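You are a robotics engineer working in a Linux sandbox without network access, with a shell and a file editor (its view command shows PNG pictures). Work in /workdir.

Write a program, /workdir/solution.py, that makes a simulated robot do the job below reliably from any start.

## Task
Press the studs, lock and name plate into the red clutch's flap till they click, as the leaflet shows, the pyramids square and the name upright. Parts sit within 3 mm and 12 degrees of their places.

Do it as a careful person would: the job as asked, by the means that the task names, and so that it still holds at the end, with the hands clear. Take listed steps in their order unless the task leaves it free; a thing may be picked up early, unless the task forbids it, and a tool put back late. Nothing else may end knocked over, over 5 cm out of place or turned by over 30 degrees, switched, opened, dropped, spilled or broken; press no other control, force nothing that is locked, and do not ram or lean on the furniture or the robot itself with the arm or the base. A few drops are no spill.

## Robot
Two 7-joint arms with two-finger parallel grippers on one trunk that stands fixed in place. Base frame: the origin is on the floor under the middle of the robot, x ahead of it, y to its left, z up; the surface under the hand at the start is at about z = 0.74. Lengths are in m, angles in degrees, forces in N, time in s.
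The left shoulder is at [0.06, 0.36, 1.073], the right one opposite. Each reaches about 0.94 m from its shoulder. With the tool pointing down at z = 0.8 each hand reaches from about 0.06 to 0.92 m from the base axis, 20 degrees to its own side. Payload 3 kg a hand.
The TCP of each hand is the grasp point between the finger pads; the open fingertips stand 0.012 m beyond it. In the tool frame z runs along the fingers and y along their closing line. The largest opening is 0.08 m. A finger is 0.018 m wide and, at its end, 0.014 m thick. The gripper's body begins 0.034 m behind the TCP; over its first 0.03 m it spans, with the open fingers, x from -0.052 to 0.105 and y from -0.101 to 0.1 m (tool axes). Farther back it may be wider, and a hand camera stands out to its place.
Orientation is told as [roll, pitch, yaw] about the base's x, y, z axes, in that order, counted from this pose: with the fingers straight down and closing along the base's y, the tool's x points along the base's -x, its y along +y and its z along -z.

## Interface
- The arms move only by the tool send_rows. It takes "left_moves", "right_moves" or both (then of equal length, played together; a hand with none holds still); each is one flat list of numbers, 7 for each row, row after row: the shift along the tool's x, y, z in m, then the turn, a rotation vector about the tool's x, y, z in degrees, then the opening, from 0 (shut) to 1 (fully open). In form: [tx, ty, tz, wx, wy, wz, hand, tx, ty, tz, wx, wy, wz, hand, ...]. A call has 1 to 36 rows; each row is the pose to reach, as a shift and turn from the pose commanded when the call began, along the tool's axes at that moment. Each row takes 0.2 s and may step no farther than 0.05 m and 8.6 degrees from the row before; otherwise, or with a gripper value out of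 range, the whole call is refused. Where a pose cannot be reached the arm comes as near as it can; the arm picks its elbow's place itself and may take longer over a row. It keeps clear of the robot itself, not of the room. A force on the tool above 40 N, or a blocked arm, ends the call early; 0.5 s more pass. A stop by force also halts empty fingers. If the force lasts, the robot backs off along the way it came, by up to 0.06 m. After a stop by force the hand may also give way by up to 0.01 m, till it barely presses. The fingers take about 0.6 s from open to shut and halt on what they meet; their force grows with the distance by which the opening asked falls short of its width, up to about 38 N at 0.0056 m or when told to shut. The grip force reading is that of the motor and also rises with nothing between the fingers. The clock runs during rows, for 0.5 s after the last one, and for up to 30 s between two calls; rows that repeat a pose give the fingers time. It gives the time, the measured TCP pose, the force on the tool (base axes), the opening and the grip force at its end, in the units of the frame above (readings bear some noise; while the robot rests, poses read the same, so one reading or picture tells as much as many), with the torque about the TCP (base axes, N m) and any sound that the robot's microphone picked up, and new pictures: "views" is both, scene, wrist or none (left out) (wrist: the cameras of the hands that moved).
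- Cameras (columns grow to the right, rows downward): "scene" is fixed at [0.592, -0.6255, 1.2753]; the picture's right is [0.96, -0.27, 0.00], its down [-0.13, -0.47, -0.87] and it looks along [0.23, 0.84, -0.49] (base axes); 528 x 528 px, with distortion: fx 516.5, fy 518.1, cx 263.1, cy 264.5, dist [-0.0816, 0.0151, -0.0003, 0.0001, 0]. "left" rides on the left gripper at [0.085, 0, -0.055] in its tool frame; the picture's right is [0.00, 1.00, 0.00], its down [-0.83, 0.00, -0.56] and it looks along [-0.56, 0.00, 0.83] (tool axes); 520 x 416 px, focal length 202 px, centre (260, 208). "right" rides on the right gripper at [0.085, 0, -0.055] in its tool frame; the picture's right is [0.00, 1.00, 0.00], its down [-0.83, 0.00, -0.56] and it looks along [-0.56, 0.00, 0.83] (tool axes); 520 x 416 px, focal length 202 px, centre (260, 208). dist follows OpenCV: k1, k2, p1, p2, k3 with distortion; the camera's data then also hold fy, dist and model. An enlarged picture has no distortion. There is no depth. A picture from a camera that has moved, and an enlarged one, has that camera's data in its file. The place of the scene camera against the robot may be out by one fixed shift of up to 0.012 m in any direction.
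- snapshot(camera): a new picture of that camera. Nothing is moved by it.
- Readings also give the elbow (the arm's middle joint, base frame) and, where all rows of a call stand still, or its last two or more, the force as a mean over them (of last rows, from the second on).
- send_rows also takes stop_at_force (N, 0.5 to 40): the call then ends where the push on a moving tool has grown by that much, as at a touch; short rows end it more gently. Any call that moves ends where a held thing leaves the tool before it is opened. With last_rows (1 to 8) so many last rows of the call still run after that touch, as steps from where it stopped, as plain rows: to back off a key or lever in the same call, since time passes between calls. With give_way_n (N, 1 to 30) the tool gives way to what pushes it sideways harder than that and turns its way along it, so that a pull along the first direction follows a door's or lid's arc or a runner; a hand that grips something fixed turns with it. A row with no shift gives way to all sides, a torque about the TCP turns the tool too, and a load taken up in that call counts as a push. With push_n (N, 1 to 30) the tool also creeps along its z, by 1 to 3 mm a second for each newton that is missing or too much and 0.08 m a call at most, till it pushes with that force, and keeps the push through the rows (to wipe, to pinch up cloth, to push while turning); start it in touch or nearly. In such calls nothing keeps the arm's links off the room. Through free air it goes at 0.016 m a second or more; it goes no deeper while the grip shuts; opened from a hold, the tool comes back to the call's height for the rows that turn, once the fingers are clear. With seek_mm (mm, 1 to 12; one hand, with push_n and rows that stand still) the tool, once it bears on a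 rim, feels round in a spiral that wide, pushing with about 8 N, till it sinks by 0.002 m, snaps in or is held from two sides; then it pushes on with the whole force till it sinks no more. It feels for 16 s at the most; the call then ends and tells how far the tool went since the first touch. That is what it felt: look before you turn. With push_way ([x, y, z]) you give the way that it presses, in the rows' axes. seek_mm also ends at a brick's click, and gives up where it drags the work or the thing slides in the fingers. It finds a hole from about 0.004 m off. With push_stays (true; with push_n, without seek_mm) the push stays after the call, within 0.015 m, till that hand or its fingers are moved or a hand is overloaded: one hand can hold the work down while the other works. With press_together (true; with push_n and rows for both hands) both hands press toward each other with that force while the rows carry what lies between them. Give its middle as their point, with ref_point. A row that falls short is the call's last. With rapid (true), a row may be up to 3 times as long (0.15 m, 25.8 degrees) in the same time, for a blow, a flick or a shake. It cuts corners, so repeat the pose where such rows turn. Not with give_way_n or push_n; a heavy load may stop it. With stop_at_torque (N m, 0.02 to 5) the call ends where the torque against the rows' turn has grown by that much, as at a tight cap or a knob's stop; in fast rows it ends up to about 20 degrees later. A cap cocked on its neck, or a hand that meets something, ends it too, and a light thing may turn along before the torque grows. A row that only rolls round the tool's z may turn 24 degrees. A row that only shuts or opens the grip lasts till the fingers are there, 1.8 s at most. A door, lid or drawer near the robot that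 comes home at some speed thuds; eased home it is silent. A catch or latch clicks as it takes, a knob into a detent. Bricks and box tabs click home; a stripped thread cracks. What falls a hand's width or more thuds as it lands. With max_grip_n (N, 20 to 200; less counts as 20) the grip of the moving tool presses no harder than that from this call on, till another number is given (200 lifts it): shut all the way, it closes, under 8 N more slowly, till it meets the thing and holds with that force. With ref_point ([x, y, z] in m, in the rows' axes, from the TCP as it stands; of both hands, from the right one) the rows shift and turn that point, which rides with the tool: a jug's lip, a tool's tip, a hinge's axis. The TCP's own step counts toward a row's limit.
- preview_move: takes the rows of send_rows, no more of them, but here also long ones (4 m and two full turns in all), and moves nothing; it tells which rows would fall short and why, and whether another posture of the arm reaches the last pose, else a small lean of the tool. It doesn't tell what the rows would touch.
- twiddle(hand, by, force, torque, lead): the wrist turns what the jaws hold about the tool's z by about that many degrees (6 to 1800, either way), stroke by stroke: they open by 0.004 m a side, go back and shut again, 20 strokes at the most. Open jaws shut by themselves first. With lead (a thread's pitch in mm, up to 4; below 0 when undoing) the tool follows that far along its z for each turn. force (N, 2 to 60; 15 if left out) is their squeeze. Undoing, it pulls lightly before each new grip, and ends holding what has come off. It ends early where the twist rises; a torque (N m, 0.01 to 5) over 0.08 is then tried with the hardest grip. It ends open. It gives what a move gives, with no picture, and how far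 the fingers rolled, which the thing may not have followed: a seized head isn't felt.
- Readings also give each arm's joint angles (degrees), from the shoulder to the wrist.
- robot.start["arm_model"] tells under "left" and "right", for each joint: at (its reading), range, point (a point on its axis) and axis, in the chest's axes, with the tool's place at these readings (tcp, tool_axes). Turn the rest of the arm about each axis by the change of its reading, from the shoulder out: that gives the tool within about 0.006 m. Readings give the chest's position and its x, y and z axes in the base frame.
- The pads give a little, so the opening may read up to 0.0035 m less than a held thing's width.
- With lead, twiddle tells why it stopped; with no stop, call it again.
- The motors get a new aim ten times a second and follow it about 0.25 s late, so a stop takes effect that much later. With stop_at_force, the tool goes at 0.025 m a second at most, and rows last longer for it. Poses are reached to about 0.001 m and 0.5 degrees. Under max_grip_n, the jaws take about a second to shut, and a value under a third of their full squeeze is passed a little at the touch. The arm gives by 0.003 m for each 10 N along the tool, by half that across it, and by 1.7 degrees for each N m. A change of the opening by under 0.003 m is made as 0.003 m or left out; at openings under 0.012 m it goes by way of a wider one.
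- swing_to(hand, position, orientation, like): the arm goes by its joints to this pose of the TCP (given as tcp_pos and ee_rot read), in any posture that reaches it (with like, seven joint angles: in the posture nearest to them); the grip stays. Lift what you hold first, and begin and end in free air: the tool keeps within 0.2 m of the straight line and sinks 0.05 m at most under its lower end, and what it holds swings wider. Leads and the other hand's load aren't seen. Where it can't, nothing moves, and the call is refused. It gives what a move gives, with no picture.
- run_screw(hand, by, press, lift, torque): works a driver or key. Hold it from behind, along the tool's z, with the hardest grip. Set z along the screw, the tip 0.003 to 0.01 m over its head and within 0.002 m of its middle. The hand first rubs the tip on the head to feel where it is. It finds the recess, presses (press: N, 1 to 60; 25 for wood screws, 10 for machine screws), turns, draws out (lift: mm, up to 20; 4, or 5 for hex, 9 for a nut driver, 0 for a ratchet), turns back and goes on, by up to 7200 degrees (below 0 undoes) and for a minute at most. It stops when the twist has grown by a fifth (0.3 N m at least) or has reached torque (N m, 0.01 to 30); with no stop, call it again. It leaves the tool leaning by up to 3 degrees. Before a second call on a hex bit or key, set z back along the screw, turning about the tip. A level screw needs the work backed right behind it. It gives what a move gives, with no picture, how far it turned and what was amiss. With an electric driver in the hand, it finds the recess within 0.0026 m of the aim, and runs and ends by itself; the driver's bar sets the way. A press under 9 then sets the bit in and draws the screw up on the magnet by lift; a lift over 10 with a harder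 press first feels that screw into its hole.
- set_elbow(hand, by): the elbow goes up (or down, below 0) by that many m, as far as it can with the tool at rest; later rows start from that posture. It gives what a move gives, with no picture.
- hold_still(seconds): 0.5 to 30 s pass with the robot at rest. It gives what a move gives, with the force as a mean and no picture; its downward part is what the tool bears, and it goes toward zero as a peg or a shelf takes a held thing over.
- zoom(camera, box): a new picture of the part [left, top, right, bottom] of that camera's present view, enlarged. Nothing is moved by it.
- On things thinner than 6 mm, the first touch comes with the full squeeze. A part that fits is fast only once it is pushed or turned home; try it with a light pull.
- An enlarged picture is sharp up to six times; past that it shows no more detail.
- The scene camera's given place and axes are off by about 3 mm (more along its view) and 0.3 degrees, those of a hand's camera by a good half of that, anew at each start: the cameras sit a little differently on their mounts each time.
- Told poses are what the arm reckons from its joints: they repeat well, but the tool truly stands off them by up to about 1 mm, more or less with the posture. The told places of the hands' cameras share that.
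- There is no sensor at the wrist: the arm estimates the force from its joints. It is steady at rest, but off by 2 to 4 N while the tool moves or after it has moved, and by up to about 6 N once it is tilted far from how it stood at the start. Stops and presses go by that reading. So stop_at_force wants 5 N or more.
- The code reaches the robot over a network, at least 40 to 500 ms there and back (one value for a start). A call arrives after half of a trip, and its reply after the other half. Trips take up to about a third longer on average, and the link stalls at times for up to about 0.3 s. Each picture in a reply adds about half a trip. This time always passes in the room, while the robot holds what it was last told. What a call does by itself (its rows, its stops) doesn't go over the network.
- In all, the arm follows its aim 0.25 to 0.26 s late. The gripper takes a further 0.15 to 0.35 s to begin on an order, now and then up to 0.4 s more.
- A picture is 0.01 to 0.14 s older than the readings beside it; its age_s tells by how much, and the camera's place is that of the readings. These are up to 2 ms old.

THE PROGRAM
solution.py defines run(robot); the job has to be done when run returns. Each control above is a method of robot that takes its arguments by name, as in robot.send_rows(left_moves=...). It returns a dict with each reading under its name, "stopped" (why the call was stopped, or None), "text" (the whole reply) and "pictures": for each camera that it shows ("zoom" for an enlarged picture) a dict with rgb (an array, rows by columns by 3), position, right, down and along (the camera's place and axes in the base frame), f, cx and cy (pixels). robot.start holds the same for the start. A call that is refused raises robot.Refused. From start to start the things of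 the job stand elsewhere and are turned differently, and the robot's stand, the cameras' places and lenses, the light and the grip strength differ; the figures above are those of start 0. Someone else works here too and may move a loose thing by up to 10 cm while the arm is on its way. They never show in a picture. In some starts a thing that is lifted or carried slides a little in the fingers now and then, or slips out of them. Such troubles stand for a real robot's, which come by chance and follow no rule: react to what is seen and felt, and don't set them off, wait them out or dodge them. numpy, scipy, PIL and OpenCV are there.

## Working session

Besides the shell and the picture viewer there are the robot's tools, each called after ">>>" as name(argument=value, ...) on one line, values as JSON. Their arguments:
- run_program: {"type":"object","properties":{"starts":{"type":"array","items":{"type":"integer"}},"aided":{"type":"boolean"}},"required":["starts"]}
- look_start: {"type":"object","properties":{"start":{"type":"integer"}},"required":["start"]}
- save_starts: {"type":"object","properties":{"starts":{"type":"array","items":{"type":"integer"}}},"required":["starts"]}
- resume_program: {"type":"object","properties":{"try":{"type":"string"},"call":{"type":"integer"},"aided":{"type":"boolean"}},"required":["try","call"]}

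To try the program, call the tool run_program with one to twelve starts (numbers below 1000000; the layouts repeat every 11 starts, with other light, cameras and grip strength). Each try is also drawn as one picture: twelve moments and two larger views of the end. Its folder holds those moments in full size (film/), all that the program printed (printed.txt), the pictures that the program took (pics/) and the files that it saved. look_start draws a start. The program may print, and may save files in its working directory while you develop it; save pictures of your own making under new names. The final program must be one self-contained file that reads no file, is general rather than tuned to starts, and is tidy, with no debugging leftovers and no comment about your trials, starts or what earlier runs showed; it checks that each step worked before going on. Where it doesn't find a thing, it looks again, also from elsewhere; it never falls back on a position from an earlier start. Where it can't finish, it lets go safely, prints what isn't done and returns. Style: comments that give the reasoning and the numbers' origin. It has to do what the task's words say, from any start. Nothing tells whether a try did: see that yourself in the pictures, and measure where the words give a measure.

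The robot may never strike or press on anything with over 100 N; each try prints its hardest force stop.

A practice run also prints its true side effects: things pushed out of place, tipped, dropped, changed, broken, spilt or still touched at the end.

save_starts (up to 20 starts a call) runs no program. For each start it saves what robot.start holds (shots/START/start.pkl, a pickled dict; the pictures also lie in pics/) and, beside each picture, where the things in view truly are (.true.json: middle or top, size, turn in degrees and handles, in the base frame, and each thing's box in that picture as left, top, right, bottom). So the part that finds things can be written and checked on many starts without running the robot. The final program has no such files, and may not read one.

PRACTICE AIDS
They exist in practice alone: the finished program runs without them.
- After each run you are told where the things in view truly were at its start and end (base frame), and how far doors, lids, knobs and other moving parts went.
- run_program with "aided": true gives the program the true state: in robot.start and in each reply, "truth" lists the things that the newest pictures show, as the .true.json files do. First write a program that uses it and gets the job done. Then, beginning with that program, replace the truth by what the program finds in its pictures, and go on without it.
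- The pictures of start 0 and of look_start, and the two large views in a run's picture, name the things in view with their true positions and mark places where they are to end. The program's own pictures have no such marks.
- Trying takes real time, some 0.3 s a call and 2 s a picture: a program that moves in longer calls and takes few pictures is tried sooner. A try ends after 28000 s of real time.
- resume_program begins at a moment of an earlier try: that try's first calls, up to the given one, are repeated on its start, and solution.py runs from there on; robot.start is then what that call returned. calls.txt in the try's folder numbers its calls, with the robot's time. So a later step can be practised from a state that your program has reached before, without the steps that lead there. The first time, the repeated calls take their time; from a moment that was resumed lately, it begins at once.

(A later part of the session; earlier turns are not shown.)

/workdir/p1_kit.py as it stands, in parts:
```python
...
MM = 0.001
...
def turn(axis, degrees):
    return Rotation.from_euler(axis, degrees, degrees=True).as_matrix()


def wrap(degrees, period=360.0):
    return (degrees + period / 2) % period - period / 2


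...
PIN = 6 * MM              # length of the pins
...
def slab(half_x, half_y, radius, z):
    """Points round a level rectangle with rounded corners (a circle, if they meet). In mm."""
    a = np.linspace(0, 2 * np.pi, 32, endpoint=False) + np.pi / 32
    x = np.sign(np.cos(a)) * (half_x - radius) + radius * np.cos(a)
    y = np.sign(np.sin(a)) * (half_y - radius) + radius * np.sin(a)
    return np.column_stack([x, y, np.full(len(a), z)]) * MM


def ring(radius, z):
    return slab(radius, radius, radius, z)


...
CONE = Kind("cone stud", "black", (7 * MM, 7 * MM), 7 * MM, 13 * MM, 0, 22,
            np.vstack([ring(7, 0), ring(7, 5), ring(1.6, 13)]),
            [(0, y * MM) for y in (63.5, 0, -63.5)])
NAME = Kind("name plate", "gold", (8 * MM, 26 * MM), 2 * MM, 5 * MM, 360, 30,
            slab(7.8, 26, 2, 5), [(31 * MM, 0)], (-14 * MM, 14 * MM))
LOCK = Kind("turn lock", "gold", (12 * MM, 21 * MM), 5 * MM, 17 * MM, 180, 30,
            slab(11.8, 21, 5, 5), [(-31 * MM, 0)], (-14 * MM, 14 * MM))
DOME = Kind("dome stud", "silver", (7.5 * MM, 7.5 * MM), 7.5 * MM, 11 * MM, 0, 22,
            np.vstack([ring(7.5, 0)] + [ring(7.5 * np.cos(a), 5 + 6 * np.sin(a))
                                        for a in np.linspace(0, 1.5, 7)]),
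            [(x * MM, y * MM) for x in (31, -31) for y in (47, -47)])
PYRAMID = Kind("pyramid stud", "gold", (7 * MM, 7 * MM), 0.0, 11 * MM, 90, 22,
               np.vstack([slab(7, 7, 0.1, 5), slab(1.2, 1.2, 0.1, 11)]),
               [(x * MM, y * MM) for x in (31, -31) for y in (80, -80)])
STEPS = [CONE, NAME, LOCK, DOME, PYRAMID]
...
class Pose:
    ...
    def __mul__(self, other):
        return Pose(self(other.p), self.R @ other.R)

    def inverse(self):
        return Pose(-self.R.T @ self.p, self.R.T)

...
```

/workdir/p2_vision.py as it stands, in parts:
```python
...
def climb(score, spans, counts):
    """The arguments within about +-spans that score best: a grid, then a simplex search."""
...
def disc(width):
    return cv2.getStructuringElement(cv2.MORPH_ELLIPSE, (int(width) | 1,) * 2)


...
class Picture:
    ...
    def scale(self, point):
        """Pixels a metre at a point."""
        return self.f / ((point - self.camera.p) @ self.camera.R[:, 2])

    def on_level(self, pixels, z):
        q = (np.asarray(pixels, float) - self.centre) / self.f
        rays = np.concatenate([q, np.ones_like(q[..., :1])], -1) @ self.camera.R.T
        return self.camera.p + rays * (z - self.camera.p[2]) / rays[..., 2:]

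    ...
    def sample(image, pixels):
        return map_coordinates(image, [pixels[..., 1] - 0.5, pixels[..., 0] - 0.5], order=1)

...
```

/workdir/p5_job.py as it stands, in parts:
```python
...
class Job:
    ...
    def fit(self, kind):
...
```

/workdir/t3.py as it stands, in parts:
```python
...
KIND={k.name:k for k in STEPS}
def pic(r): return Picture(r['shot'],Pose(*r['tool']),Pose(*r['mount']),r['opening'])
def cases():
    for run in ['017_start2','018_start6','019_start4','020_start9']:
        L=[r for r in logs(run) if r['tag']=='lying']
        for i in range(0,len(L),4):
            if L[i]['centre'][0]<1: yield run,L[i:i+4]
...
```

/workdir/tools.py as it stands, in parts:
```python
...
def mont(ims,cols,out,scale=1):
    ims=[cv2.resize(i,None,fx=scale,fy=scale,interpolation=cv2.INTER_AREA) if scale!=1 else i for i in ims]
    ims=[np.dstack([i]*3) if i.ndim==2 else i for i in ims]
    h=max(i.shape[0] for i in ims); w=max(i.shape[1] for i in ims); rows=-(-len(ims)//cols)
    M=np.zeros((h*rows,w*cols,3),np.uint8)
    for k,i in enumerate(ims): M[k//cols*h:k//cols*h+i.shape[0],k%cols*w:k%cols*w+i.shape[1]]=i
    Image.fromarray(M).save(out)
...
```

View /workdir/v/m_gold.png

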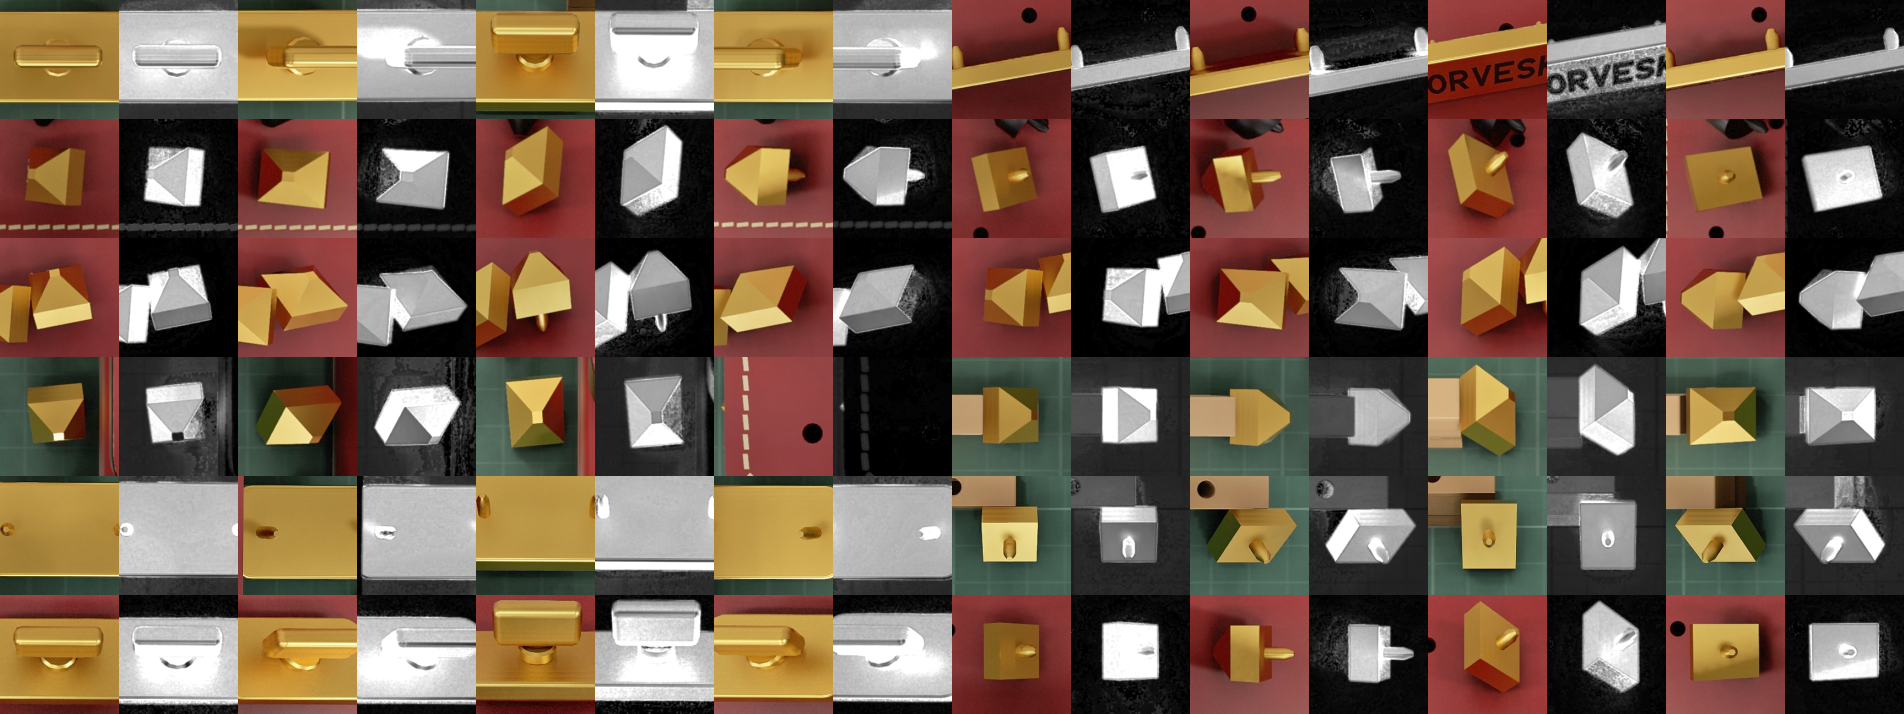

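View /workdir/v/m_silver.png

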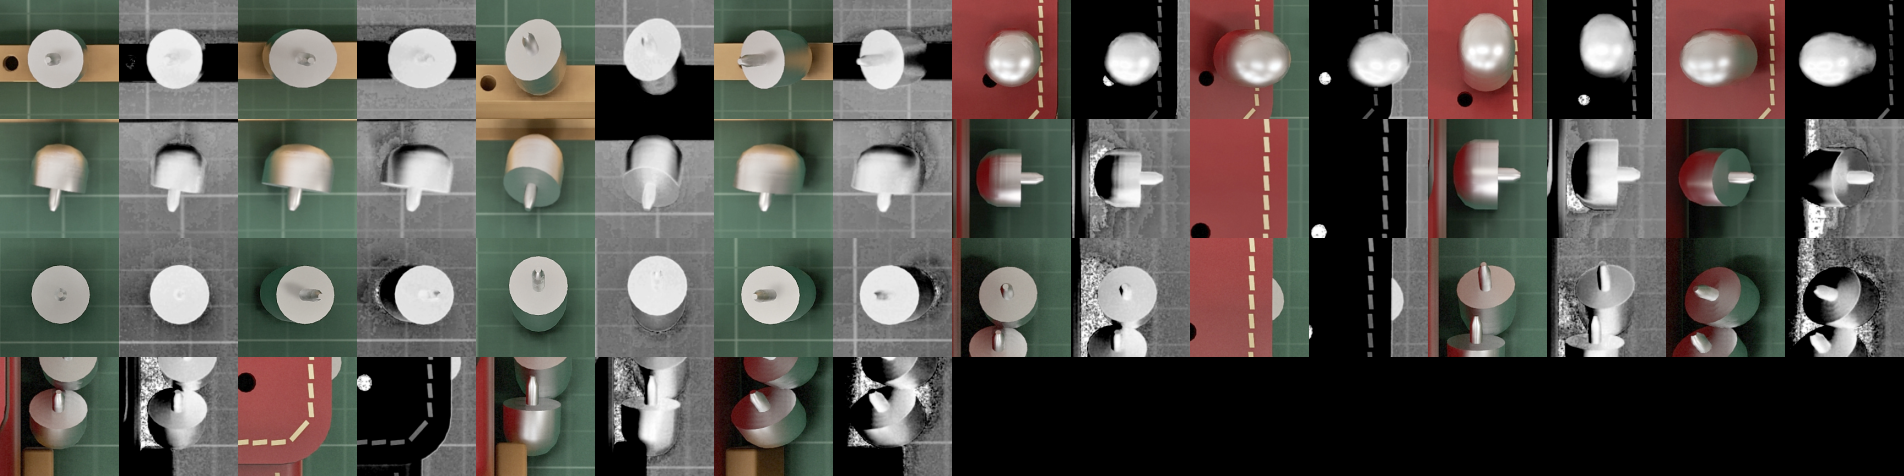

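```bash
cd /workdir && cat > stray.py <<'EOF'
from scipy.spatial import ConvexHull

class Solid:
    def __init__(self, *rings):
        hull = ConvexHull(np.vstack(rings))
        self.points, self.faces, self.normals = hull.points, hull.simplices, hull.equations[:, :3]

def pins(kind):
    return [Solid(ring(1.5, 0) + [0, y, 0], ring(1.5, -4) + [0, y, 0], ring(0.8, -6) + [0, y, 0]) for y in kind.pins]

CONE.solids = pins(CONE) + [Solid(CONE.face)]
DOME.solids = pins(DOME) + [Solid(DOME.face)]
PYRAMID.solids = pins(PYRAMID) + [Solid(PYRAMID.face, slab(7, 7, 0.1, 0))]
NAME.solids = pins(NAME) + [Solid(slab(8, 26, 2, 0), slab(8, 26, 2, 5))]
LOCK.solids = pins(LOCK) + [Solid(slab(12, 21, 5, 0), slab(12, 21, 5, 5)), Solid(slab(2.5, 10.5, 1, 8), slab(2.5, 10.5, 1, 17)), Solid(ring(4, 5), ring(4, 8))]


def likeness(picture, colour):
    r, g, b = picture.rgb.transpose(2, 0, 1) + 3
    most, least = picture.rgb.max(2) + 3, picture.rgb.min(2) + 3
    usual = np.median(most)
    ramp = lambda x, lo, hi: np.clip((x - lo) / (hi - lo), 0, 1)
    if colour == "gold":
        return ramp(g / b, 1.7, 2.2)
    if colour == "black":
        return ramp(most / usual, 0.5, 0.3) * ramp(most - least, 0.16 * usual, 0.08 * usual)
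    return ramp(least / most, 0.62, 0.8) * ramp(least / usual, 0.5, 0.9)


GRAIN = 0.3 * MM
class Sight:
    def __init__(self, picture, kind, middle, hidden=None):
        self.picture, self.kind = picture, kind
        self.size = int((2.6 * max(kind.half[1], 12 * MM) + 12 * MM) / GRAIN)
        self.step = picture.scale(middle) * GRAIN
        self.corner = picture.project(middle) - self.step * self.size / 2
        pixels = self.corner + self.step * np.moveaxis(np.mgrid[:self.size, :self.size][::-1], 0, -1)
        self.counts = picture.sample(picture.clear, pixels)
        if hidden: self.counts *= ~hidden(picture, pixels)
        like = picture.sample(likeness(picture, kind.colour), pixels)
        if kind is NAME: like = cv2.morphologyEx(like, cv2.MORPH_CLOSE, disc(2.5 * MM / GRAIN))
        self.like = like
        self.gain, self.loss = like * self.counts, (1 - like) * self.counts
        self.rgb = np.dstack([picture.sample(picture.rgb[..., k], pixels) for k in range(3)])

    def project(self, points):
        return (self.picture.project(points) - self.corner) / self.step

    def draw(self, pose):
        image = np.zeros((self.size, self.size), np.uint8)
        ray = pose.p - self.picture.camera.p
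        ray /= np.linalg.norm(ray)
        for solid in self.kind.solids:
            pixels = (16 * self.project(pose(solid.points))).astype(np.int32)
            normals = solid.normals @ pose.R.T
            facing = normals @ ray
            lit = (facing < 0) & (ray[2] - 2 * facing * normals[:, 2] > SKY[self.kind.colour])
            cv2.fillConvexPoly(image, cv2.convexHull(pixels), 1, shift=4)
            if lit.any():
                cv2.fillConvexPoly(image, cv2.convexHull(pixels[solid.faces[lit].ravel()]), 2, shift=4)
        return (image > 0).astype(np.float32), DUE[self.kind.colour][image]

    def score(self, pose):
        inside, due = self.draw(pose)
        return (inside * self.gain).sum() - (due * self.loss).sum()

    def scores(self, pose, shifts):
        inside, due = self.draw(pose)
        pad = 30
        out = sum(cv2.matchTemplate(np.pad(a, pad), b, cv2.TM_CCORR) for a, b in ((self.gain, inside), (-self.loss, due)))
        at = (self.project(pose.p + shifts) - self.project(pose.p) + pad).round().astype(int).clip(0, 2 * pad)
        return out[at[:, 1], at[:, 0]]

SKY = {"black": -2, "gold": -0.3, "silver": 0.3}
DUE = {"black": np.float32([0, 1, 1]), "gold": np.float32([0, 0.6, 1]), "silver": np.float32([0, 0.05, 1])}

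def middle_of(kind):
    return np.array([0, 0, 3.5 * MM])

def fit_lying(pictures, kind, middle, hidden=None):
    sights = [Sight(p, kind, middle, hidden) for p in pictures]
    shifts = np.array(list(itertools.product(np.arange(-5, 5.1, 0.7), repeat=3))) * MM
    def posed(p, yaw, tilt, roll=0):
        R = turn("z", yaw) @ turn("x", roll) @ turn("y", -tilt)
        return Pose(p - R @ middle_of(kind), R)
    found = []
    for tilt in range(0, 181, 15):
        for yaw in range(0, 360, 15):
            s = sum(sight.scores(posed(middle, yaw, tilt), shifts) for sight in sights)
            found.append((s.max(), middle + shifts[s.argmax()], yaw, tilt))
    found.sort(key=lambda f: -f[0])
    _, p, yaw, tilt = found[0]
    x, s = climb(lambda x: sum(sight.score(posed(p + x[:3], yaw + x[3], tilt + x[4])) for sight in sights), [MM] * 3 + [10, 10], [1] * 5)
    return posed(p + x[:3], yaw + x[3], tilt + x[4]), s / sum(sight.draw(posed(p + x[:3], yaw + x[3], tilt + x[4]))[1].__mul__(sight.counts).sum() for sight in sights), sights
EOF
cat > t4.py <<'EOF'
exec(open('t3.py').read().split("if __name__")[0]); exec(open('stray.py').read())
import sys,time
from multiprocessing import Pool
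np.set_printoptions(precision=1,suppress=True,linewidth=200)
def boxmid(kind):
    return np.array([0,0,(kind.height-PIN)/2])
def one(a):
    run,rs=a; kind=KIND[rs[0]['kind']]; c=rs[0]['centre']; flap=Pose(*rs[0]['flap'])
    others=[t for r in rs for t in r['truth'] if t['name'] in KIND and np.linalg.norm(np.array(t['centre'])-c)>0.002]
    def hidden(picture,pixels):
        h=np.zeros(pixels.shape[:2],bool)
        for z in np.arange(c[2]-0.005,0.791,0.003):
            q=flap.inverse()(picture.on_level(pixels,z))
            h|=(abs(q[...,0]+0.009)<0.061)&(abs(q[...,1])<0.101)&(c[2]<0.785)
        for t in others:
            if t['name']==kind.name or KIND[t['name']].colour==kind.colour:
                o=np.array(t['centre']); h|=np.linalg.norm(pixels-picture.project(o),axis=-1)<picture.scale(o)*0.010
        return h
    t0=time.time()
    rng=np.random.default_rng(0)
    pose,q,sights=fit_lying([pic(r) for r in rs],kind,c+rng.uniform(-2,2,3)*MM,hidden)
    tilt=np.degrees(np.arccos(pose.R[2,2]))
    line=f"{run} {kind.name:12s} true tilt {rs[0]['tilt']:4d} yaw {rs[0]['yaw']:5.0f} | tilt {tilt:6.1f} yaw {wrap(pose.yaw):6.1f} err {(pose(boxmid(kind))-c)*1000} q {q:.2f} t {time.time()-t0:.1f}"
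    ims=[]
    for s in sights:
        im=np.clip((s.rgb/255)**.7*255,0,255).astype(np.uint8); k=240/s.size
        im=cv2.resize(im,None,fx=k,fy=k,interpolation=cv2.INTER_CUBIC)[:240,:240].copy()
        for solid in kind.solids: cv2.polylines(im,[cv2.convexHull((16*((s.project(pose(solid.points))+.5)*k-.5)).astype(np.int32))],True,(0,255,255),1,cv2.LINE_AA,4)
        ims.append(im)
    return line,ims
if __name__=='__main__':
    cv2.setNumThreads(1)
    A=[(run,rs) for run,rs in cases() if any(rs[0]['kind'].startswith(x) for x in sys.argv[1:])]
    A.sort(key=lambda a:(a[1][0]['kind'],a[1][0]['tilt']))
    R=Pool(8).map(one,A)
    for l,_ in R: print(l)
    mont([i for _,ims in R for i in ims],12,'v/fit.png',0.65)
EOF
nproc; OMP_NUM_THREADS=1 python3 t4.py cone dome pyr name turn
```

```text
2
017_start2 cone stud    true tilt    0 yaw   -90 | tilt    1.6 yaw   25.2 err [ 0.8  1.5 -0.2] q 0.65 t 20.3
018_start6 cone stud    true tilt    0 yaw   -90 | tilt    1.9 yaw    6.0 err [-0.1 -0.1 -0.4] q 0.72 t 21.1
020_start9 cone stud    true tilt    0 yaw   -90 | tilt   20.2 yaw  -69.4 err [ 0.9  0.4 -2.3] q 0.67 t 21.1
017_start2 cone stud    true tilt   90 yaw   144 | tilt   89.8 yaw -124.3 err [0.4 1.4 0.5] q 0.70 t 21.1
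018_start6 cone stud    true tilt   90 yaw    91 | tilt  109.3 yaw -177.9 err [ 0.7  0.1 -0.1] q 0.75 t 20.3
017_start2 cone stud    true tilt  124 yaw   112 | tilt  121.8 yaw   -7.0 err [0.9 0.5 0.2] q 0.67 t 20.7
018_start6 cone stud    true tilt  124 yaw    71 | tilt  132.3 yaw  -86.7 err [ 0.8  1.  -1.4] q 0.68 t 21.1
019_start4 cone stud    true tilt  124 yaw   -16 | tilt  122.9 yaw -115.5 err [ 1.5 -1.1  0.3] q 0.73 t 21.3
019_start4 cone stud    true tilt  124 yaw   101 | tilt  128.2 yaw   16.2 err [-0.   0.4 -1.1] q 0.63 t 20.9
019_start4 cone stud    true tilt  124 yaw   -74 | tilt   23.5 yaw    3.7 err [-0.3  0.3 -2.1] q 0.60 t 20.7
020_start9 cone stud    true tilt  124 yaw    68 | tilt  120.8 yaw   93.8 err [0.5 0.4 0. ] q 0.83 t 20.9
020_start9 cone stud    true tilt  124 yaw   -93 | tilt  115.6 yaw  109.1 err [ 0.2 -0.  -0.2] q 0.84 t 20.8
017_start2 dome stud    true tilt    0 yaw   -90 | tilt   44.9 yaw    7.7 err [1.2 0.4 1.4] q 1.47 t 20.6
017_start2 dome stud    true tilt    0 yaw   -92 | tilt   37.7 yaw  111.0 err [-0.2  1.5  0.9] q 1.30 t 20.7
018_start6 dome stud    true tilt    0 yaw   -37 | tilt   15.2 yaw -173.7 err [-0.9  0.5  1.7] q 1.65 t 21.0
018_start6 dome stud    true tilt    0 yaw   -90 | tilt   11.7 yaw   18.1 err [-0.1 -0.1  2. ] q 1.70 t 20.7
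019_start4 dome stud    true tilt    0 yaw   -90 | tilt    3.6 yaw   31.4 err [ 0.1 -0.8  2. ] q 1.57 t 21.3
019_start4 dome stud    true tilt    0 yaw   -90 | tilt   29.9 yaw  114.3 err [ 1.1 -1.1  1. ] q 1.33 t 20.7
019_start4 dome stud    true tilt    0 yaw   -90 | tilt   29.6 yaw  109.9 err [ 1.  -0.2  1.3] q 1.30 t 21.1
020_start9 dome stud    true tilt    0 yaw   -90 | tilt   33.2 yaw  151.2 err [0.2 0.9 1.4] q 1.70 t 20.7
020_start9 dome stud    true tilt    0 yaw   -90 | tilt   18.5 yaw -163.6 err [-0.5  0.1  1.3] q 1.58 t 20.6
018_start6 dome stud    true tilt   90 yaw    80 | tilt  129.1 yaw  119.8 err [-1.   1.   4.3] q 4.74 t 20.8
018_start6 dome stud    true tilt   90 yaw    19 | tilt  129.2 yaw -144.9 err [-1.2 -1.6  3.4] q 9.08 t 21.2
020_start9 dome stud    true tilt  136 yaw  -118 | tilt  139.1 yaw   13.7 err [ 0.7 -0.3  1. ] q 4.61 t 21.0
020_start9 dome stud    true tilt  161 yaw    33 | tilt  143.2 yaw   74.8 err [0.4 1.1 1. ] q 9.83 t 20.7
017_start2 dome stud    true tilt  162 yaw    83 | tilt   45.1 yaw  -13.6 err [0.8 0.1 0.9] q 1.85 t 20.7
019_start4 dome stud    true tilt  180 yaw   -91 | tilt   28.5 yaw  142.5 err [ 0.7 -0.4  0.7] q 1.88 t 20.7
018_start6 name plate   true tilt    0 yaw   -90 | tilt  177.3 yaw    0.0 err [0.5 0.1 6.1] q 0.92 t 39.4
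019_start4 name plate   true tilt    0 yaw   -90 | tilt  176.5 yaw   -0.2 err [ 0.2 -0.9  5.6] q 0.90 t 39.4
020_start9 name plate   true tilt    0 yaw   -90 | tilt  174.3 yaw  179.4 err [1.  0.2 5.9] q 0.98 t 40.0
017_start2 name plate   true tilt   90 yaw   -80 | tilt   91.4 yaw   10.0 err [0.6 0.2 1.2] q 0.86 t 39.2
017_start2 pyramid stud true tilt    0 yaw   -90 | tilt  179.7 yaw    1.4 err [0.9 1.1 0.6] q 0.97 t 21.0
017_start2 pyramid stud true tilt    0 yaw   -90 | tilt  178.9 yaw    0.1 err [-0.   1.3  0. ] q 0.98 t 20.7
019_start4 pyramid stud true tilt    0 yaw   -90 | tilt    1.0 yaw   -0.0 err [-0.2  0.1  0.5] q 0.84 t 20.5
019_start4 pyramid stud true tilt    0 yaw   -90 | tilt   10.1 yaw   -0.0 err [ 0.1 -0.  -0.1] q 0.86 t 20.2
019_start4 pyramid stud true tilt    0 yaw   -90 | tilt   10.2 yaw    0.4 err [ 0.2  0.3 -0.5] q 0.89 t 20.5
020_start9 pyramid stud true tilt    0 yaw   -91 | tilt  179.6 yaw   -0.1 err [0.4 0.2 0.4] q 1.01 t 21.2
020_start9 pyramid stud true tilt    0 yaw   -90 | tilt  174.6 yaw   -0.3 err [ 0.5 -0.5  0.3] q 1.01 t 20.8
020_start9 pyramid stud true tilt    0 yaw   -90 | tilt  178.9 yaw   -0.2 err [ 0.9 -0.3  0.4] q 1.01 t 20.7
017_start2 pyramid stud true tilt   43 yaw   -95 | tilt   37.3 yaw  -94.0 err [0.6 1.1 0.9] q 0.93 t 20.8
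018_start6 pyramid stud true tilt   43 yaw   -79 | tilt  145.0 yaw   15.9 err [0.2 1.  3.3] q 0.66 t 20.2
018_start6 pyramid stud true tilt   43 yaw   -94 | tilt   39.8 yaw  -93.2 err [ 0.1 -0.5  1.6] q 0.88 t 20.6
018_start6 pyramid stud true tilt   43 yaw   -85 | tilt   41.0 yaw    4.9 err [ 0.9  0.4 -0. ] q 0.78 t 20.5
018_start6 pyramid stud true tilt   44 yaw   -90 | tilt   49.1 yaw   89.4 err [0.4 0.2 1. ] q 0.90 t 14.3
019_start4 pyramid stud true tilt  136 yaw   -90 | tilt   44.7 yaw    1.2 err [0.4 0.2 0.3] q 0.81 t 20.6
017_start2 pyramid stud true tilt  137 yaw   103 | tilt  138.8 yaw  -76.1 err [-0.1  1.3 -1.2] q 0.95 t 13.7
020_start9 pyramid stud true tilt  137 yaw    90 | tilt  136.2 yaw  -90.1 err [ 0.9 -0.9  0.8] q 0.96 t 13.8
017_start2 turn lock    true tilt    0 yaw   -90 | tilt    0.9 yaw    1.0 err [0.9 0.4 0.4] q 0.95 t 9.4
018_start6 turn lock    true tilt    0 yaw   -90 | tilt    2.9 yaw    0.1 err [1.  0.5 0.2] q 0.91 t 17.2
020_start9 turn lock    true tilt   27 yaw   -90 | tilt   31.0 yaw  179.9 err [ 0.4  0.1 -0.6] q 0.93 t 6.6
019_start4 turn lock    true tilt  180 yaw    90 | tilt  176.4 yaw   -0.1 err [ 1.1 -1.   0.7] q 0.95 t 16.4
```

```bash
cd /workdir && cat > stray.py <<'EOF'
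from scipy.spatial import ConvexHull
import os
E = lambda k, d: float(os.environ.get(k, d))

class Solid:
    def __init__(self, *rings):
        hull = ConvexHull(np.vstack(rings))
        self.points, self.faces, self.normals = hull.points, hull.simplices, hull.equations[:, :3]
        self.planes = np.unique(hull.equations.round(5), axis=0)
        rows = []
        for face, others in enumerate(hull.neighbors):
            for corner, other in enumerate(others):
                if face < other and self.normals[face] @ self.normals[other] < 0.9999:
                    a, b = self.points[np.delete(self.faces[face], corner)]
                    n = int(np.ceil(np.linalg.norm(b - a) / (1.5 * MM)))
                    rows += [(a + (b - a) * (k + 0.5) / n, (b - a) / n, self.normals[face], self.normals[other]) for k in range(n)]
        self.at, self.along, self.n1, self.n2 = np.array(rows).transpose(1, 0, 2)
        self.sharp = (self.n1 * self.n2).sum(1) < 0.87

    def hides(self, points, eye):
        rate = self.planes[:, :3] @ eye
        t = -(points @ self.planes[:, :3].T + self.planes[:, 3]) / np.where(abs(rate) < 1e-6, 1e-6, rate)
        return t[:, rate > -1e-6].min(1) > np.maximum(t[:, rate <= -1e-6].max(1), 0.2 * MM)

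def pins(kind):
    return [Solid(ring(1.5, 0)[::4] + [0, y, 0], ring(1.5, -4)[::4] + [0, y, 0], ring(0.8, -6)[::4] + [0, y, 0]) for y in kind.pins]

CONE.solids = pins(CONE) + [Solid(CONE.face[::2])]
DOME.solids = pins(DOME) + [Solid(DOME.face[::2])]
sq = lambda h, z: np.array([[x * h, y * h, z] for x in (-1, 1) for y in (-1, 1)]) * MM
PYRAMID.solids = pins(PYRAMID) + [Solid(sq(7, 0), sq(7, 5), sq(1.2, 11))]
NAME.solids = pins(NAME) + [Solid(slab(8, 26, 2, 0), slab(8, 26, 2, 5))]
LOCK.solids = pins(LOCK) + [Solid(slab(12, 21, 5, 0), slab(12, 21, 5, 5)), Solid(slab(2.5, 10.5, 1, 8)[::2], slab(2.5, 10.5, 1, 17)[::2])]
for s in sum((k.solids[:len(k.pins)] for k in STEPS), []): s.sharp[:] = False


def likeness(picture, colour):
    r, g, b = picture.rgb.transpose(2, 0, 1) + 3
    most, least = picture.rgb.max(2) + 3, picture.rgb.min(2) + 3
    usual = np.median(most)
    ramp = lambda x, lo, hi: np.clip((x - lo) / (hi - lo), 0, 1)
    if colour == "gold":
        return ramp(g / b, 1.7, 2.2)
    if colour == "black":
        return ramp(most / usual, 0.6, 0.4) * ramp((most - least) / most, 0.42, 0.28)
    return ramp(least / most, 0.62, 0.8) * ramp(least / usual, 0.5, 0.9)


GRAIN = 0.3 * MM
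PAD = 24
class Sight:
    def __init__(self, picture, kind, middle, hidden=None):
        self.picture, self.kind = picture, kind
        self.size = int((2.6 * max(kind.half[1], 12 * MM) + 16 * MM) / GRAIN)
        self.step = picture.scale(middle) * GRAIN
        self.corner = picture.project(middle) - self.step * self.size / 2
        pixels = self.corner + self.step * np.moveaxis(np.mgrid[:self.size, :self.size][::-1], 0, -1)
        self.counts = picture.sample(picture.clear, pixels)
        if hidden: self.counts *= ~hidden(picture, pixels)
        like = picture.sample(likeness(picture, kind.colour), pixels).astype(np.float32)
        if kind is NAME: like = cv2.morphologyEx(like, cv2.MORPH_CLOSE, disc(2.5 * MM / GRAIN))
        self.like = like
        self.gain, self.loss = like * self.counts, (1 - like) * self.counts
        self.rgb = np.dstack([picture.sample(picture.rgb[..., k], pixels) for k in range(3)])
        tone = cv2.GaussianBlur(np.log(self.rgb + 8), (0, 0), E("BL", 1.0))
        dy, dx = np.gradient(tone, axis=(0, 1))
        steps = np.array([np.linalg.norm(dx * np.cos(a) + dy * np.sin(a), axis=2) for a in np.arange(8) * np.pi / 8])
        steps = steps / (steps + E("C", 0.06))
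        self.edges = (steps - E("T", 0.7) * np.roll(steps, 4, 0) - E("B", 0.2)) * self.counts

    def project(self, points):
        return (self.picture.project(points) - self.corner) / self.step

    def lines(self, pose):
        eye = pose.inverse()(self.picture.camera.p)
        eye /= np.linalg.norm(eye)
        at, along = [], []
        for solid in self.kind.solids:
            a, b = solid.n1 @ eye > 0, solid.n2 @ eye > 0
            k = np.flatnonzero((a != b) | (a & solid.sharp))
            for other in self.kind.solids:
                if other is not solid:
                    k = k[~other.hides(solid.at[k], eye)]
            at.append(solid.at[k]); along.append(solid.along[k])
        at, along = np.vstack(at), np.vstack(along)
        pixels = self.project(pose(at))
        along = self.project(pose(at + along)) - pixels
        return pixels, (np.round(np.arctan2(along[:, 1], along[:, 0]) / np.pi * 8).astype(int) + 4) % 8, np.linalg.norm(along, axis=1)

    def draw(self, pose):
        image = np.zeros((self.size, self.size), np.uint8)
        ray = pose.p - self.picture.camera.p
        ray /= np.linalg.norm(ray)
        for solid in self.kind.solids:
            pixels = (16 * self.project(pose(solid.points))).astype(np.int32)
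            normals = solid.normals @ pose.R.T
            facing = normals @ ray
            lit = (facing < 0) & (ray[2] - 2 * facing * normals[:, 2] > SKY[self.kind.colour])
            cv2.fillConvexPoly(image, cv2.convexHull(pixels), 1, shift=4)
            if lit.any():
                cv2.fillConvexPoly(image, cv2.convexHull(pixels[solid.faces[lit].ravel()]), 2, shift=4)
        return (image > 0).astype(np.float32), DUE[self.kind.colour][image]

    def score(self, pose):
        inside, due = self.draw(pose)
        pixels, way, length = self.lines(pose)
        return W[self.kind.colour] * ((inside * self.gain).sum() - (due * self.loss).sum()) + map_coordinates(self.edges, [way, pixels[:, 1], pixels[:, 0]], order=1) @ length

    def scores(self, pose, shifts):
        inside, due = self.draw(pose)
        out = W[self.kind.colour] * sum(cv2.matchTemplate(a, b[PAD:-PAD, PAD:-PAD], cv2.TM_CCORR) for a, b in ((self.gain, inside), (-self.loss, due)))
        pixels, way, length = self.lines(pose)
        windows = np.lib.stride_tricks.sliding_window_view(self.edges, out.shape, (1, 2))
        x, y = (pixels.round().astype(int) - PAD).clip(0, windows.shape[1] - 1).T
        out += np.tensordot(length.astype(np.float32), windows[way, y, x], 1)
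        at = (self.project(pose.p + shifts) - self.project(pose.p) + PAD).round().astype(int).clip(0, 2 * PAD)
        return out[at[:, 1], at[:, 0]]

SKY = {"black": -2, "gold": -0.3, "silver": 0.3}
DUE = {"black": np.float32([0, 0.6, 0.6]), "gold": np.float32([0, 0.6, 1]), "silver": np.float32([0, E("D1", 0.03), E("D2", 0.3)])}
W = {"black": E("WB", 0.1), "gold": E("WG", 0.1), "silver": E("WS", 0.05)}

def middle_of(kind):
    return np.array([0, 0, 3.5 * MM])

def fit_lying(pictures, kind, middle, hidden=None):
    sights = [Sight(p, kind, middle, hidden) for p in pictures]
    shifts = np.array(list(itertools.product(np.arange(-4.8, 5, 0.6), repeat=3))) * MM
    def posed(p, yaw, tilt, roll=0):
        R = turn("z", yaw) @ turn("x", roll) @ turn("y", -tilt)
        return Pose(p - R @ middle_of(kind), R)
    found = []
    for tilt in range(0, 181, 15):
        for yaw in range(0, 360, 15):
            if not kind.repeat and tilt % 180 == 0 and yaw: continue
            s = sum(sight.scores(posed(middle, yaw, tilt), shifts) for sight in sights)
            found.append((s.max(), middle + shifts[s.argmax()], yaw, tilt))
    found.sort(key=lambda f: -f[0])
    res, seen = [], []
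    for _, p, yaw, tilt in found:
        axis = posed(p, yaw, tilt).R[:, 2]
        if any(axis @ a > 0.9 for a in seen): continue
        seen.append(axis)
        x, s = climb(lambda x: sum(sight.score(posed(p + x[:3], yaw + x[3], tilt + x[4])) for sight in sights), [0.7 * MM] * 3 + [8, 8], [1] * 5)
        res.append((s, posed(p + x[:3], yaw + x[3], tilt + x[4])))
        if len(res) == 3: break
    res.sort(key=lambda r: -r[0])
    return res[0][1], " ".join(f"{s:.0f}@{np.degrees(np.arccos(p.R[2,2])):.0f}" for s, p in res), sights
EOF
sed -i 's/q {q:.2f}/q {q}/; s/Pool(8)/Pool(2)/' t4.py; OMP_NUM_THREADS=1 python3 t4.py cone dome pyr name turn
```

```text
017_start2 cone stud    true tilt    0 yaw   -90 | tilt    0.5 yaw    2.7 err [0.6 1.3 0.4] q 619@1 604@179 581@157 t 4.2
018_start6 cone stud    true tilt    0 yaw   -90 | tilt  178.4 yaw   -5.0 err [ 0.  -0.2 -2.2] q 930@178 916@3 890@154 t 4.4
020_start9 cone stud    true tilt    0 yaw   -90 | tilt    0.2 yaw    3.6 err [0.5 0.3 0.6] q 585@0 573@177 558@150 t 4.0
017_start2 cone stud    true tilt   90 yaw   144 | tilt   88.0 yaw -124.9 err [0.4 1.3 0.7] q 569@88 437@172 432@2 t 3.8
018_start6 cone stud    true tilt   90 yaw    91 | tilt   88.6 yaw -177.7 err [0.3 0.5 0.4] q 700@89 625@165 621@16 t 3.9
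017_start2 cone stud    true tilt  124 yaw   112 | tilt  121.7 yaw   -6.1 err [0.7 0.6 1. ] q 394@122 279@157 266@17 t 3.8
018_start6 cone stud    true tilt  124 yaw    71 | tilt  138.0 yaw  -76.9 err [ 0.2  1.  -1.1] q 671@138 641@161 611@15 t 4.0
019_start4 cone stud    true tilt  124 yaw   -16 | tilt  123.0 yaw -115.9 err [ 1.6 -1.   0.8] q 631@123 506@177 494@31 t 4.2
019_start4 cone stud    true tilt  124 yaw   101 | tilt  123.7 yaw   19.8 err [0.2 0.5 0.4] q 694@124 596@14 585@171 t 4.2
019_start4 cone stud    true tilt  124 yaw   -74 | tilt  124.2 yaw -173.1 err [-0.3  0.3  0.3] q 852@124 724@14 716@167 t 3.9
020_start9 cone stud    true tilt  124 yaw    68 | tilt  122.2 yaw   94.8 err [0.5 0.2 0.7] q 870@122 813@142 740@164 t 3.9
020_start9 cone stud    true tilt  124 yaw   -93 | tilt  124.0 yaw  114.8 err [0.  0.3 0.8] q 844@124 773@149 735@166 t 3.9
017_start2 dome stud    true tilt    0 yaw   -90 | tilt  179.7 yaw   -0.9 err [ 0.6 -0.2  2.1] q 567@180 539@4 519@155 t 3.8
017_start2 dome stud    true tilt    0 yaw   -92 | tilt  174.4 yaw   -4.0 err [0.5 0.8 1.4] q 562@174 519@3 504@156 t 4.0
018_start6 dome stud    true tilt    0 yaw   -37 | tilt  175.6 yaw   -9.1 err [-0.4  0.5  2. ] q 639@176 610@0 594@149 t 4.0
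018_start6 dome stud    true tilt    0 yaw   -90 | tilt  176.7 yaw   -9.6 err [ 0.4 -0.1  1.8] q 662@177 636@1 627@167 t 4.1
019_start4 dome stud    true tilt    0 yaw   -90 | tilt  171.9 yaw   -3.7 err [ 0.4 -0.7  2.2] q 645@172 615@4 589@50 t 4.0
019_start4 dome stud    true tilt    0 yaw   -90 | tilt  179.7 yaw  107.4 err [ 1.2 -1.5  1.3] q 586@180 586@174 554@2 t 3.9
019_start4 dome stud    true tilt    0 yaw   -90 | tilt  176.4 yaw -118.3 err [ 1.  -0.8  1.7] q 572@176 569@178 544@2 t 4.0
020_start9 dome stud    true tilt    0 yaw   -90 | tilt  177.2 yaw   -6.3 err [0.8 0.4 1. ] q 609@177 577@2 576@165 t 3.8
020_start9 dome stud    true tilt    0 yaw   -90 | tilt  178.7 yaw   -6.0 err [-0.1  0.3  1.2] q 618@179 575@0 520@48 t 3.9
018_start6 dome stud    true tilt   90 yaw    80 | tilt   90.9 yaw  170.4 err [-0.2  0.5  0.8] q 623@91 481@11 472@10 t 4.0
018_start6 dome stud    true tilt   90 yaw    19 | tilt   89.9 yaw  -90.9 err [ 0.2 -0.1  1.2] q 419@90 288@130 268@117 t 4.1
020_start9 dome stud    true tilt  136 yaw  -118 | tilt  135.5 yaw   -2.2 err [0.3 0.8 0.3] q 341@135 253@45 250@46 t 4.0
020_start9 dome stud    true tilt  161 yaw    33 | tilt  162.3 yaw   17.3 err [0.1 0.5 0.6] q 398@162 299@18 292@46 t 4.0
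017_start2 dome stud    true tilt  162 yaw    83 | tilt  163.8 yaw  103.8 err [ 0.4 -0.   0.6] q 759@164 565@31 559@43 t 3.7
019_start4 dome stud    true tilt  180 yaw   -91 | tilt  177.2 yaw   -5.0 err [ 1.  -0.7 -0.2] q 798@177 643@8 601@44 t 3.6
018_start6 name plate   true tilt    0 yaw   -90 | tilt  179.7 yaw  179.9 err [ 0.4 -0.3  6.1] q 5353@180 5348@1 4664@148 t 8.6
019_start4 name plate   true tilt    0 yaw   -90 | tilt  179.7 yaw  179.7 err [ 0.4 -1.   6.4] q 5209@180 5207@2 4675@148 t 9.3
020_start9 name plate   true tilt    0 yaw   -90 | tilt    0.6 yaw  179.9 err [0.5 0.4 0.1] q 5545@1 5533@179 5238@167 t 8.4
017_start2 name plate   true tilt   90 yaw   -80 | tilt   90.6 yaw    9.9 err [0.5 0.  1.5] q 2505@91 2163@90 1974@77 t 8.6
017_start2 pyramid stud true tilt    0 yaw   -90 | tilt    0.9 yaw    0.2 err [1.  1.  0.9] q 1668@1 1514@179 1379@167 t 4.3
017_start2 pyramid stud true tilt    0 yaw   -90 | tilt    0.1 yaw    0.4 err [-0.   1.6  0.5] q 1674@0 1522@180 1390@167 t 4.2
019_start4 pyramid stud true tilt    0 yaw   -90 | tilt    0.9 yaw  -89.9 err [-0.2  0.   0.8] q 1619@1 1455@179 1141@151 t 4.6
019_start4 pyramid stud true tilt    0 yaw   -90 | tilt    0.8 yaw    0.5 err [0.1 0.2 0.5] q 1478@1 1323@179 1233@167 t 4.4
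019_start4 pyramid stud true tilt    0 yaw   -90 | tilt    0.2 yaw   -0.2 err [0.1 0.4 0.4] q 1670@0 1484@180 1169@152 t 4.4
020_start9 pyramid stud true tilt    0 yaw   -91 | tilt    0.5 yaw   -0.0 err [0.5 0.2 0.9] q 1690@1 1526@179 1298@152 t 4.0
020_start9 pyramid stud true tilt    0 yaw   -90 | tilt    0.5 yaw   -0.1 err [ 0.4 -0.3  0.8] q 1671@0 1529@180 1379@166 t 4.0
020_start9 pyramid stud true tilt    0 yaw   -90 | tilt    1.5 yaw   -0.0 err [ 1.1 -0.3  0.6] q 1709@2 1560@180 1272@156 t 4.0
017_start2 pyramid stud true tilt   43 yaw   -95 | tilt   41.9 yaw  -93.4 err [0.7 1.2 0.7] q 1417@42 1205@140 1103@176 t 4.5
018_start6 pyramid stud true tilt   43 yaw   -79 | tilt   42.7 yaw -168.8 err [0.3 0.1 2. ] q 878@43 770@137 636@163 t 4.7
018_start6 pyramid stud true tilt   43 yaw   -94 | tilt   41.2 yaw  -93.6 err [ 0.1 -0.2  1.2] q 1227@41 1009@140 888@152 t 4.5
018_start6 pyramid stud true tilt   43 yaw   -85 | tilt   42.2 yaw    5.7 err [0.7 0.4 0.4] q 929@42 823@135 750@153 t 4.3
018_start6 pyramid stud true tilt   44 yaw   -90 | tilt   44.8 yaw   90.1 err [ 0.3 -0.   1.3] q 1498@45 1287@135 1116@170 t 4.2
019_start4 pyramid stud true tilt  136 yaw   -90 | tilt  136.8 yaw -179.6 err [0.  0.1 0.5] q 1353@137 1297@40 1059@174 t 4.3
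017_start2 pyramid stud true tilt  137 yaw   103 | tilt  137.4 yaw  -76.2 err [ 0.   1.3 -0.7] q 1264@137 1126@44 1016@171 t 4.0
020_start9 pyramid stud true tilt  137 yaw    90 | tilt  136.1 yaw  -90.3 err [ 0.8 -0.6  0.9] q 1372@136 1237@34 1175@153 t 4.0
017_start2 turn lock    true tilt    0 yaw   -90 | tilt    0.5 yaw -179.4 err [0.8 0.4 0.6] q 5918@1 5599@176 4832@28 t 7.6
018_start6 turn lock    true tilt    0 yaw   -90 | tilt    0.8 yaw -179.9 err [0.5 0.5 0.8] q 5688@1 5297@179 4667@31 t 8.3
020_start9 turn lock    true tilt   27 yaw   -90 | tilt   28.8 yaw  179.7 err [ 0.3  0.2 -0.6] q 4954@29 4341@17 4331@152 t 8.1
019_start4 turn lock    true tilt  180 yaw    90 | tilt  175.7 yaw  179.3 err [ 1.  -1.   0.9] q 5723@176 5468@2 5404@2 t 8.2
```

```bash
cd /workdir && python3 - <<'EOF'
s=open('stray.py').read()
s=s.replace('''        self.edges = (steps''','''        self.busy = (steps.max(0) * self.counts).astype(np.float32)
        self.edges = (steps''')
s=s.replace('''        return (image > 0).astype(np.float32), DUE[self.kind.colour][image]
''','''        under = np.zeros((self.size, self.size), np.float32)
        if ray @ pose.R[:, 2] > 0:
            cv2.fillConvexPoly(under, (16 * self.project(pose(slab(*(np.array([*self.kind.half, self.kind.corner]) / MM - 1.5).clip(0.1), 0)))).astype(np.int32), 1, shift=4)
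            for solid in self.kind.solids[:len(self.kind.pins)]:
                cv2.fillConvexPoly(under, cv2.convexHull((16 * self.project(pose(solid.points + (solid.points - solid.points.mean(0)) * [.6, .6, .2]))).astype(np.int32)), 0, shift=4)
        return (image > 0).astype(np.float32), DUE[self.kind.colour][image], under
''')
s=s.replace("inside, due = self.draw(pose)","inside, due, under = self.draw(pose)")
s=s.replace("- (due * self.loss).sum()) +","- (due * self.loss).sum()) - WU * (under * self.busy).sum() +")
s=s.replace("(-self.loss, due)))","(-self.loss, due), (-WU / W[self.kind.colour] * self.busy, under)))")
s=s.replace("def middle_of","WU = E('WU', 0.1)\ndef middle_of")
open('stray.py','w').write(s)
EOF
OMP_NUM_THREADS=1 python3 t4.py cone dome name | cut -c12-
```

```text
cone stud    true tilt    0 yaw   -90 | tilt    0.5 yaw    2.7 err [0.6 1.3 0.4] q 619@1 552@28 547@25 t 5.5
cone stud    true tilt    0 yaw   -90 | tilt    2.8 yaw    7.8 err [-0.1 -0.1 -0.3] q 916@3 866@18 858@18 t 5.4
cone stud    true tilt    0 yaw   -90 | tilt    0.2 yaw    3.6 err [0.5 0.3 0.6] q 585@0 550@26 527@30 t 5.1
cone stud    true tilt   90 yaw   144 | tilt   88.0 yaw -125.4 err [0.3 1.3 0.7] q 547@88 432@2 419@51 t 5.3
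cone stud    true tilt   90 yaw    91 | tilt   87.6 yaw -178.1 err [0.5 0.4 0.4] q 687@88 627@18 621@16 t 5.4
cone stud    true tilt  124 yaw   112 | tilt  120.6 yaw   -6.5 err [0.7 0.6 0.9] q 355@121 266@17 231@16 t 5.3
cone stud    true tilt  124 yaw    71 | tilt  123.7 yaw  -80.1 err [0.3 0.5 0.3] q 632@124 611@15 563@18 t 5.4
cone stud    true tilt  124 yaw   -16 | tilt  123.1 yaw -116.0 err [ 1.5 -1.   0.9] q 571@123 507@6 494@31 t 5.4
cone stud    true tilt  124 yaw   101 | tilt  123.5 yaw   20.9 err [0.2 0.5 0.2] q 649@123 596@14 572@30 t 5.5
cone stud    true tilt  124 yaw   -74 | tilt   13.6 yaw   10.1 err [-0.1  0.  -0.9] q 724@14 702@2 695@14 t 5.3
cone stud    true tilt  124 yaw    68 | tilt  121.1 yaw   94.2 err [0.5 0.2 0.8] q 812@121 731@8 730@8 t 5.3
cone stud    true tilt  124 yaw   -93 | tilt  119.5 yaw  114.3 err [0.2 0.  0.9] q 792@120 747@9 728@29 t 5.4
dome stud    true tilt    0 yaw   -90 | tilt    3.9 yaw  -39.8 err [0.7 0.3 0.6] q 539@4 525@3 515@56 t 5.4
dome stud    true tilt    0 yaw   -92 | tilt    3.1 yaw   10.5 err [ 0.3  0.6 -0. ] q 519@3 481@62 474@34 t 5.3
dome stud    true tilt    0 yaw   -37 | tilt    0.0 yaw    3.2 err [-0.2  0.5  0.5] q 610@0 584@45 565@57 t 5.3
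dome stud    true tilt    0 yaw   -90 | tilt    0.6 yaw    4.8 err [ 0.4 -0.1  0.4] q 636@1 590@52 584@51 t 5.3
dome stud    true tilt    0 yaw   -90 | tilt    3.8 yaw    3.1 err [ 0.3 -0.8  0.5] q 615@4 589@50 565@40 t 5.2
dome stud    true tilt    0 yaw   -90 | tilt    1.8 yaw    5.5 err [ 1.3 -1.6 -0. ] q 554@2 497@40 478@46 t 5.4
dome stud    true tilt    0 yaw   -90 | tilt    1.8 yaw    6.4 err [ 1.1 -0.6  0.5] q 544@2 489@51 480@43 t 5.4
dome stud    true tilt    0 yaw   -90 | tilt    1.9 yaw    7.1 err [ 0.8  0.3 -0.4] q 577@2 528@49 513@38 t 5.3
dome stud    true tilt    0 yaw   -90 | tilt    0.1 yaw    6.4 err [-0.2  0.3 -0.2] q 575@0 551@19 520@48 t 5.1
dome stud    true tilt   90 yaw    80 | tilt   89.5 yaw  170.0 err [-0.2  0.5  0.9] q 597@90 481@11 472@10 t 5.3
dome stud    true tilt   90 yaw    19 | tilt   89.8 yaw  -90.9 err [ 0.2 -0.1  1.1] q 398@90 264@24 263@43 t 5.5
dome stud    true tilt  136 yaw  -118 | tilt  134.5 yaw   -1.4 err [0.2 0.7 0.3] q 285@134 253@45 250@46 t 5.5
dome stud    true tilt  161 yaw    33 | tilt  160.3 yaw   19.6 err [-0.   0.5  0.6] q 337@160 299@18 292@46 t 5.5
dome stud    true tilt  162 yaw    83 | tilt  163.8 yaw  103.9 err [ 0.4 -0.   0.6] q 707@164 565@31 559@43 t 5.4
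dome stud    true tilt  180 yaw   -91 | tilt  177.6 yaw   -4.7 err [ 1.  -0.7 -0.1] q 743@178 643@8 601@44 t 5.0
name plate   true tilt    0 yaw   -90 | tilt    0.5 yaw  179.9 err [ 0.4 -0.3  0.3] q 5348@1 4801@17 4675@30 t 11.8
name plate   true tilt    0 yaw   -90 | tilt    2.3 yaw  179.8 err [ 0.2 -1.   0.4] q 5207@2 5181@2 4636@34 t 12.3
name plate   true tilt    0 yaw   -90 | tilt    0.6 yaw  179.9 err [0.5 0.4 0.1] q 5545@1 5120@18 4943@17 t 11.9
name plate   true tilt   90 yaw   -80 | tilt   90.1 yaw    9.9 err [0.6 0.1 1.3] q 2428@90 1974@77 1863@88 t 12.3
```

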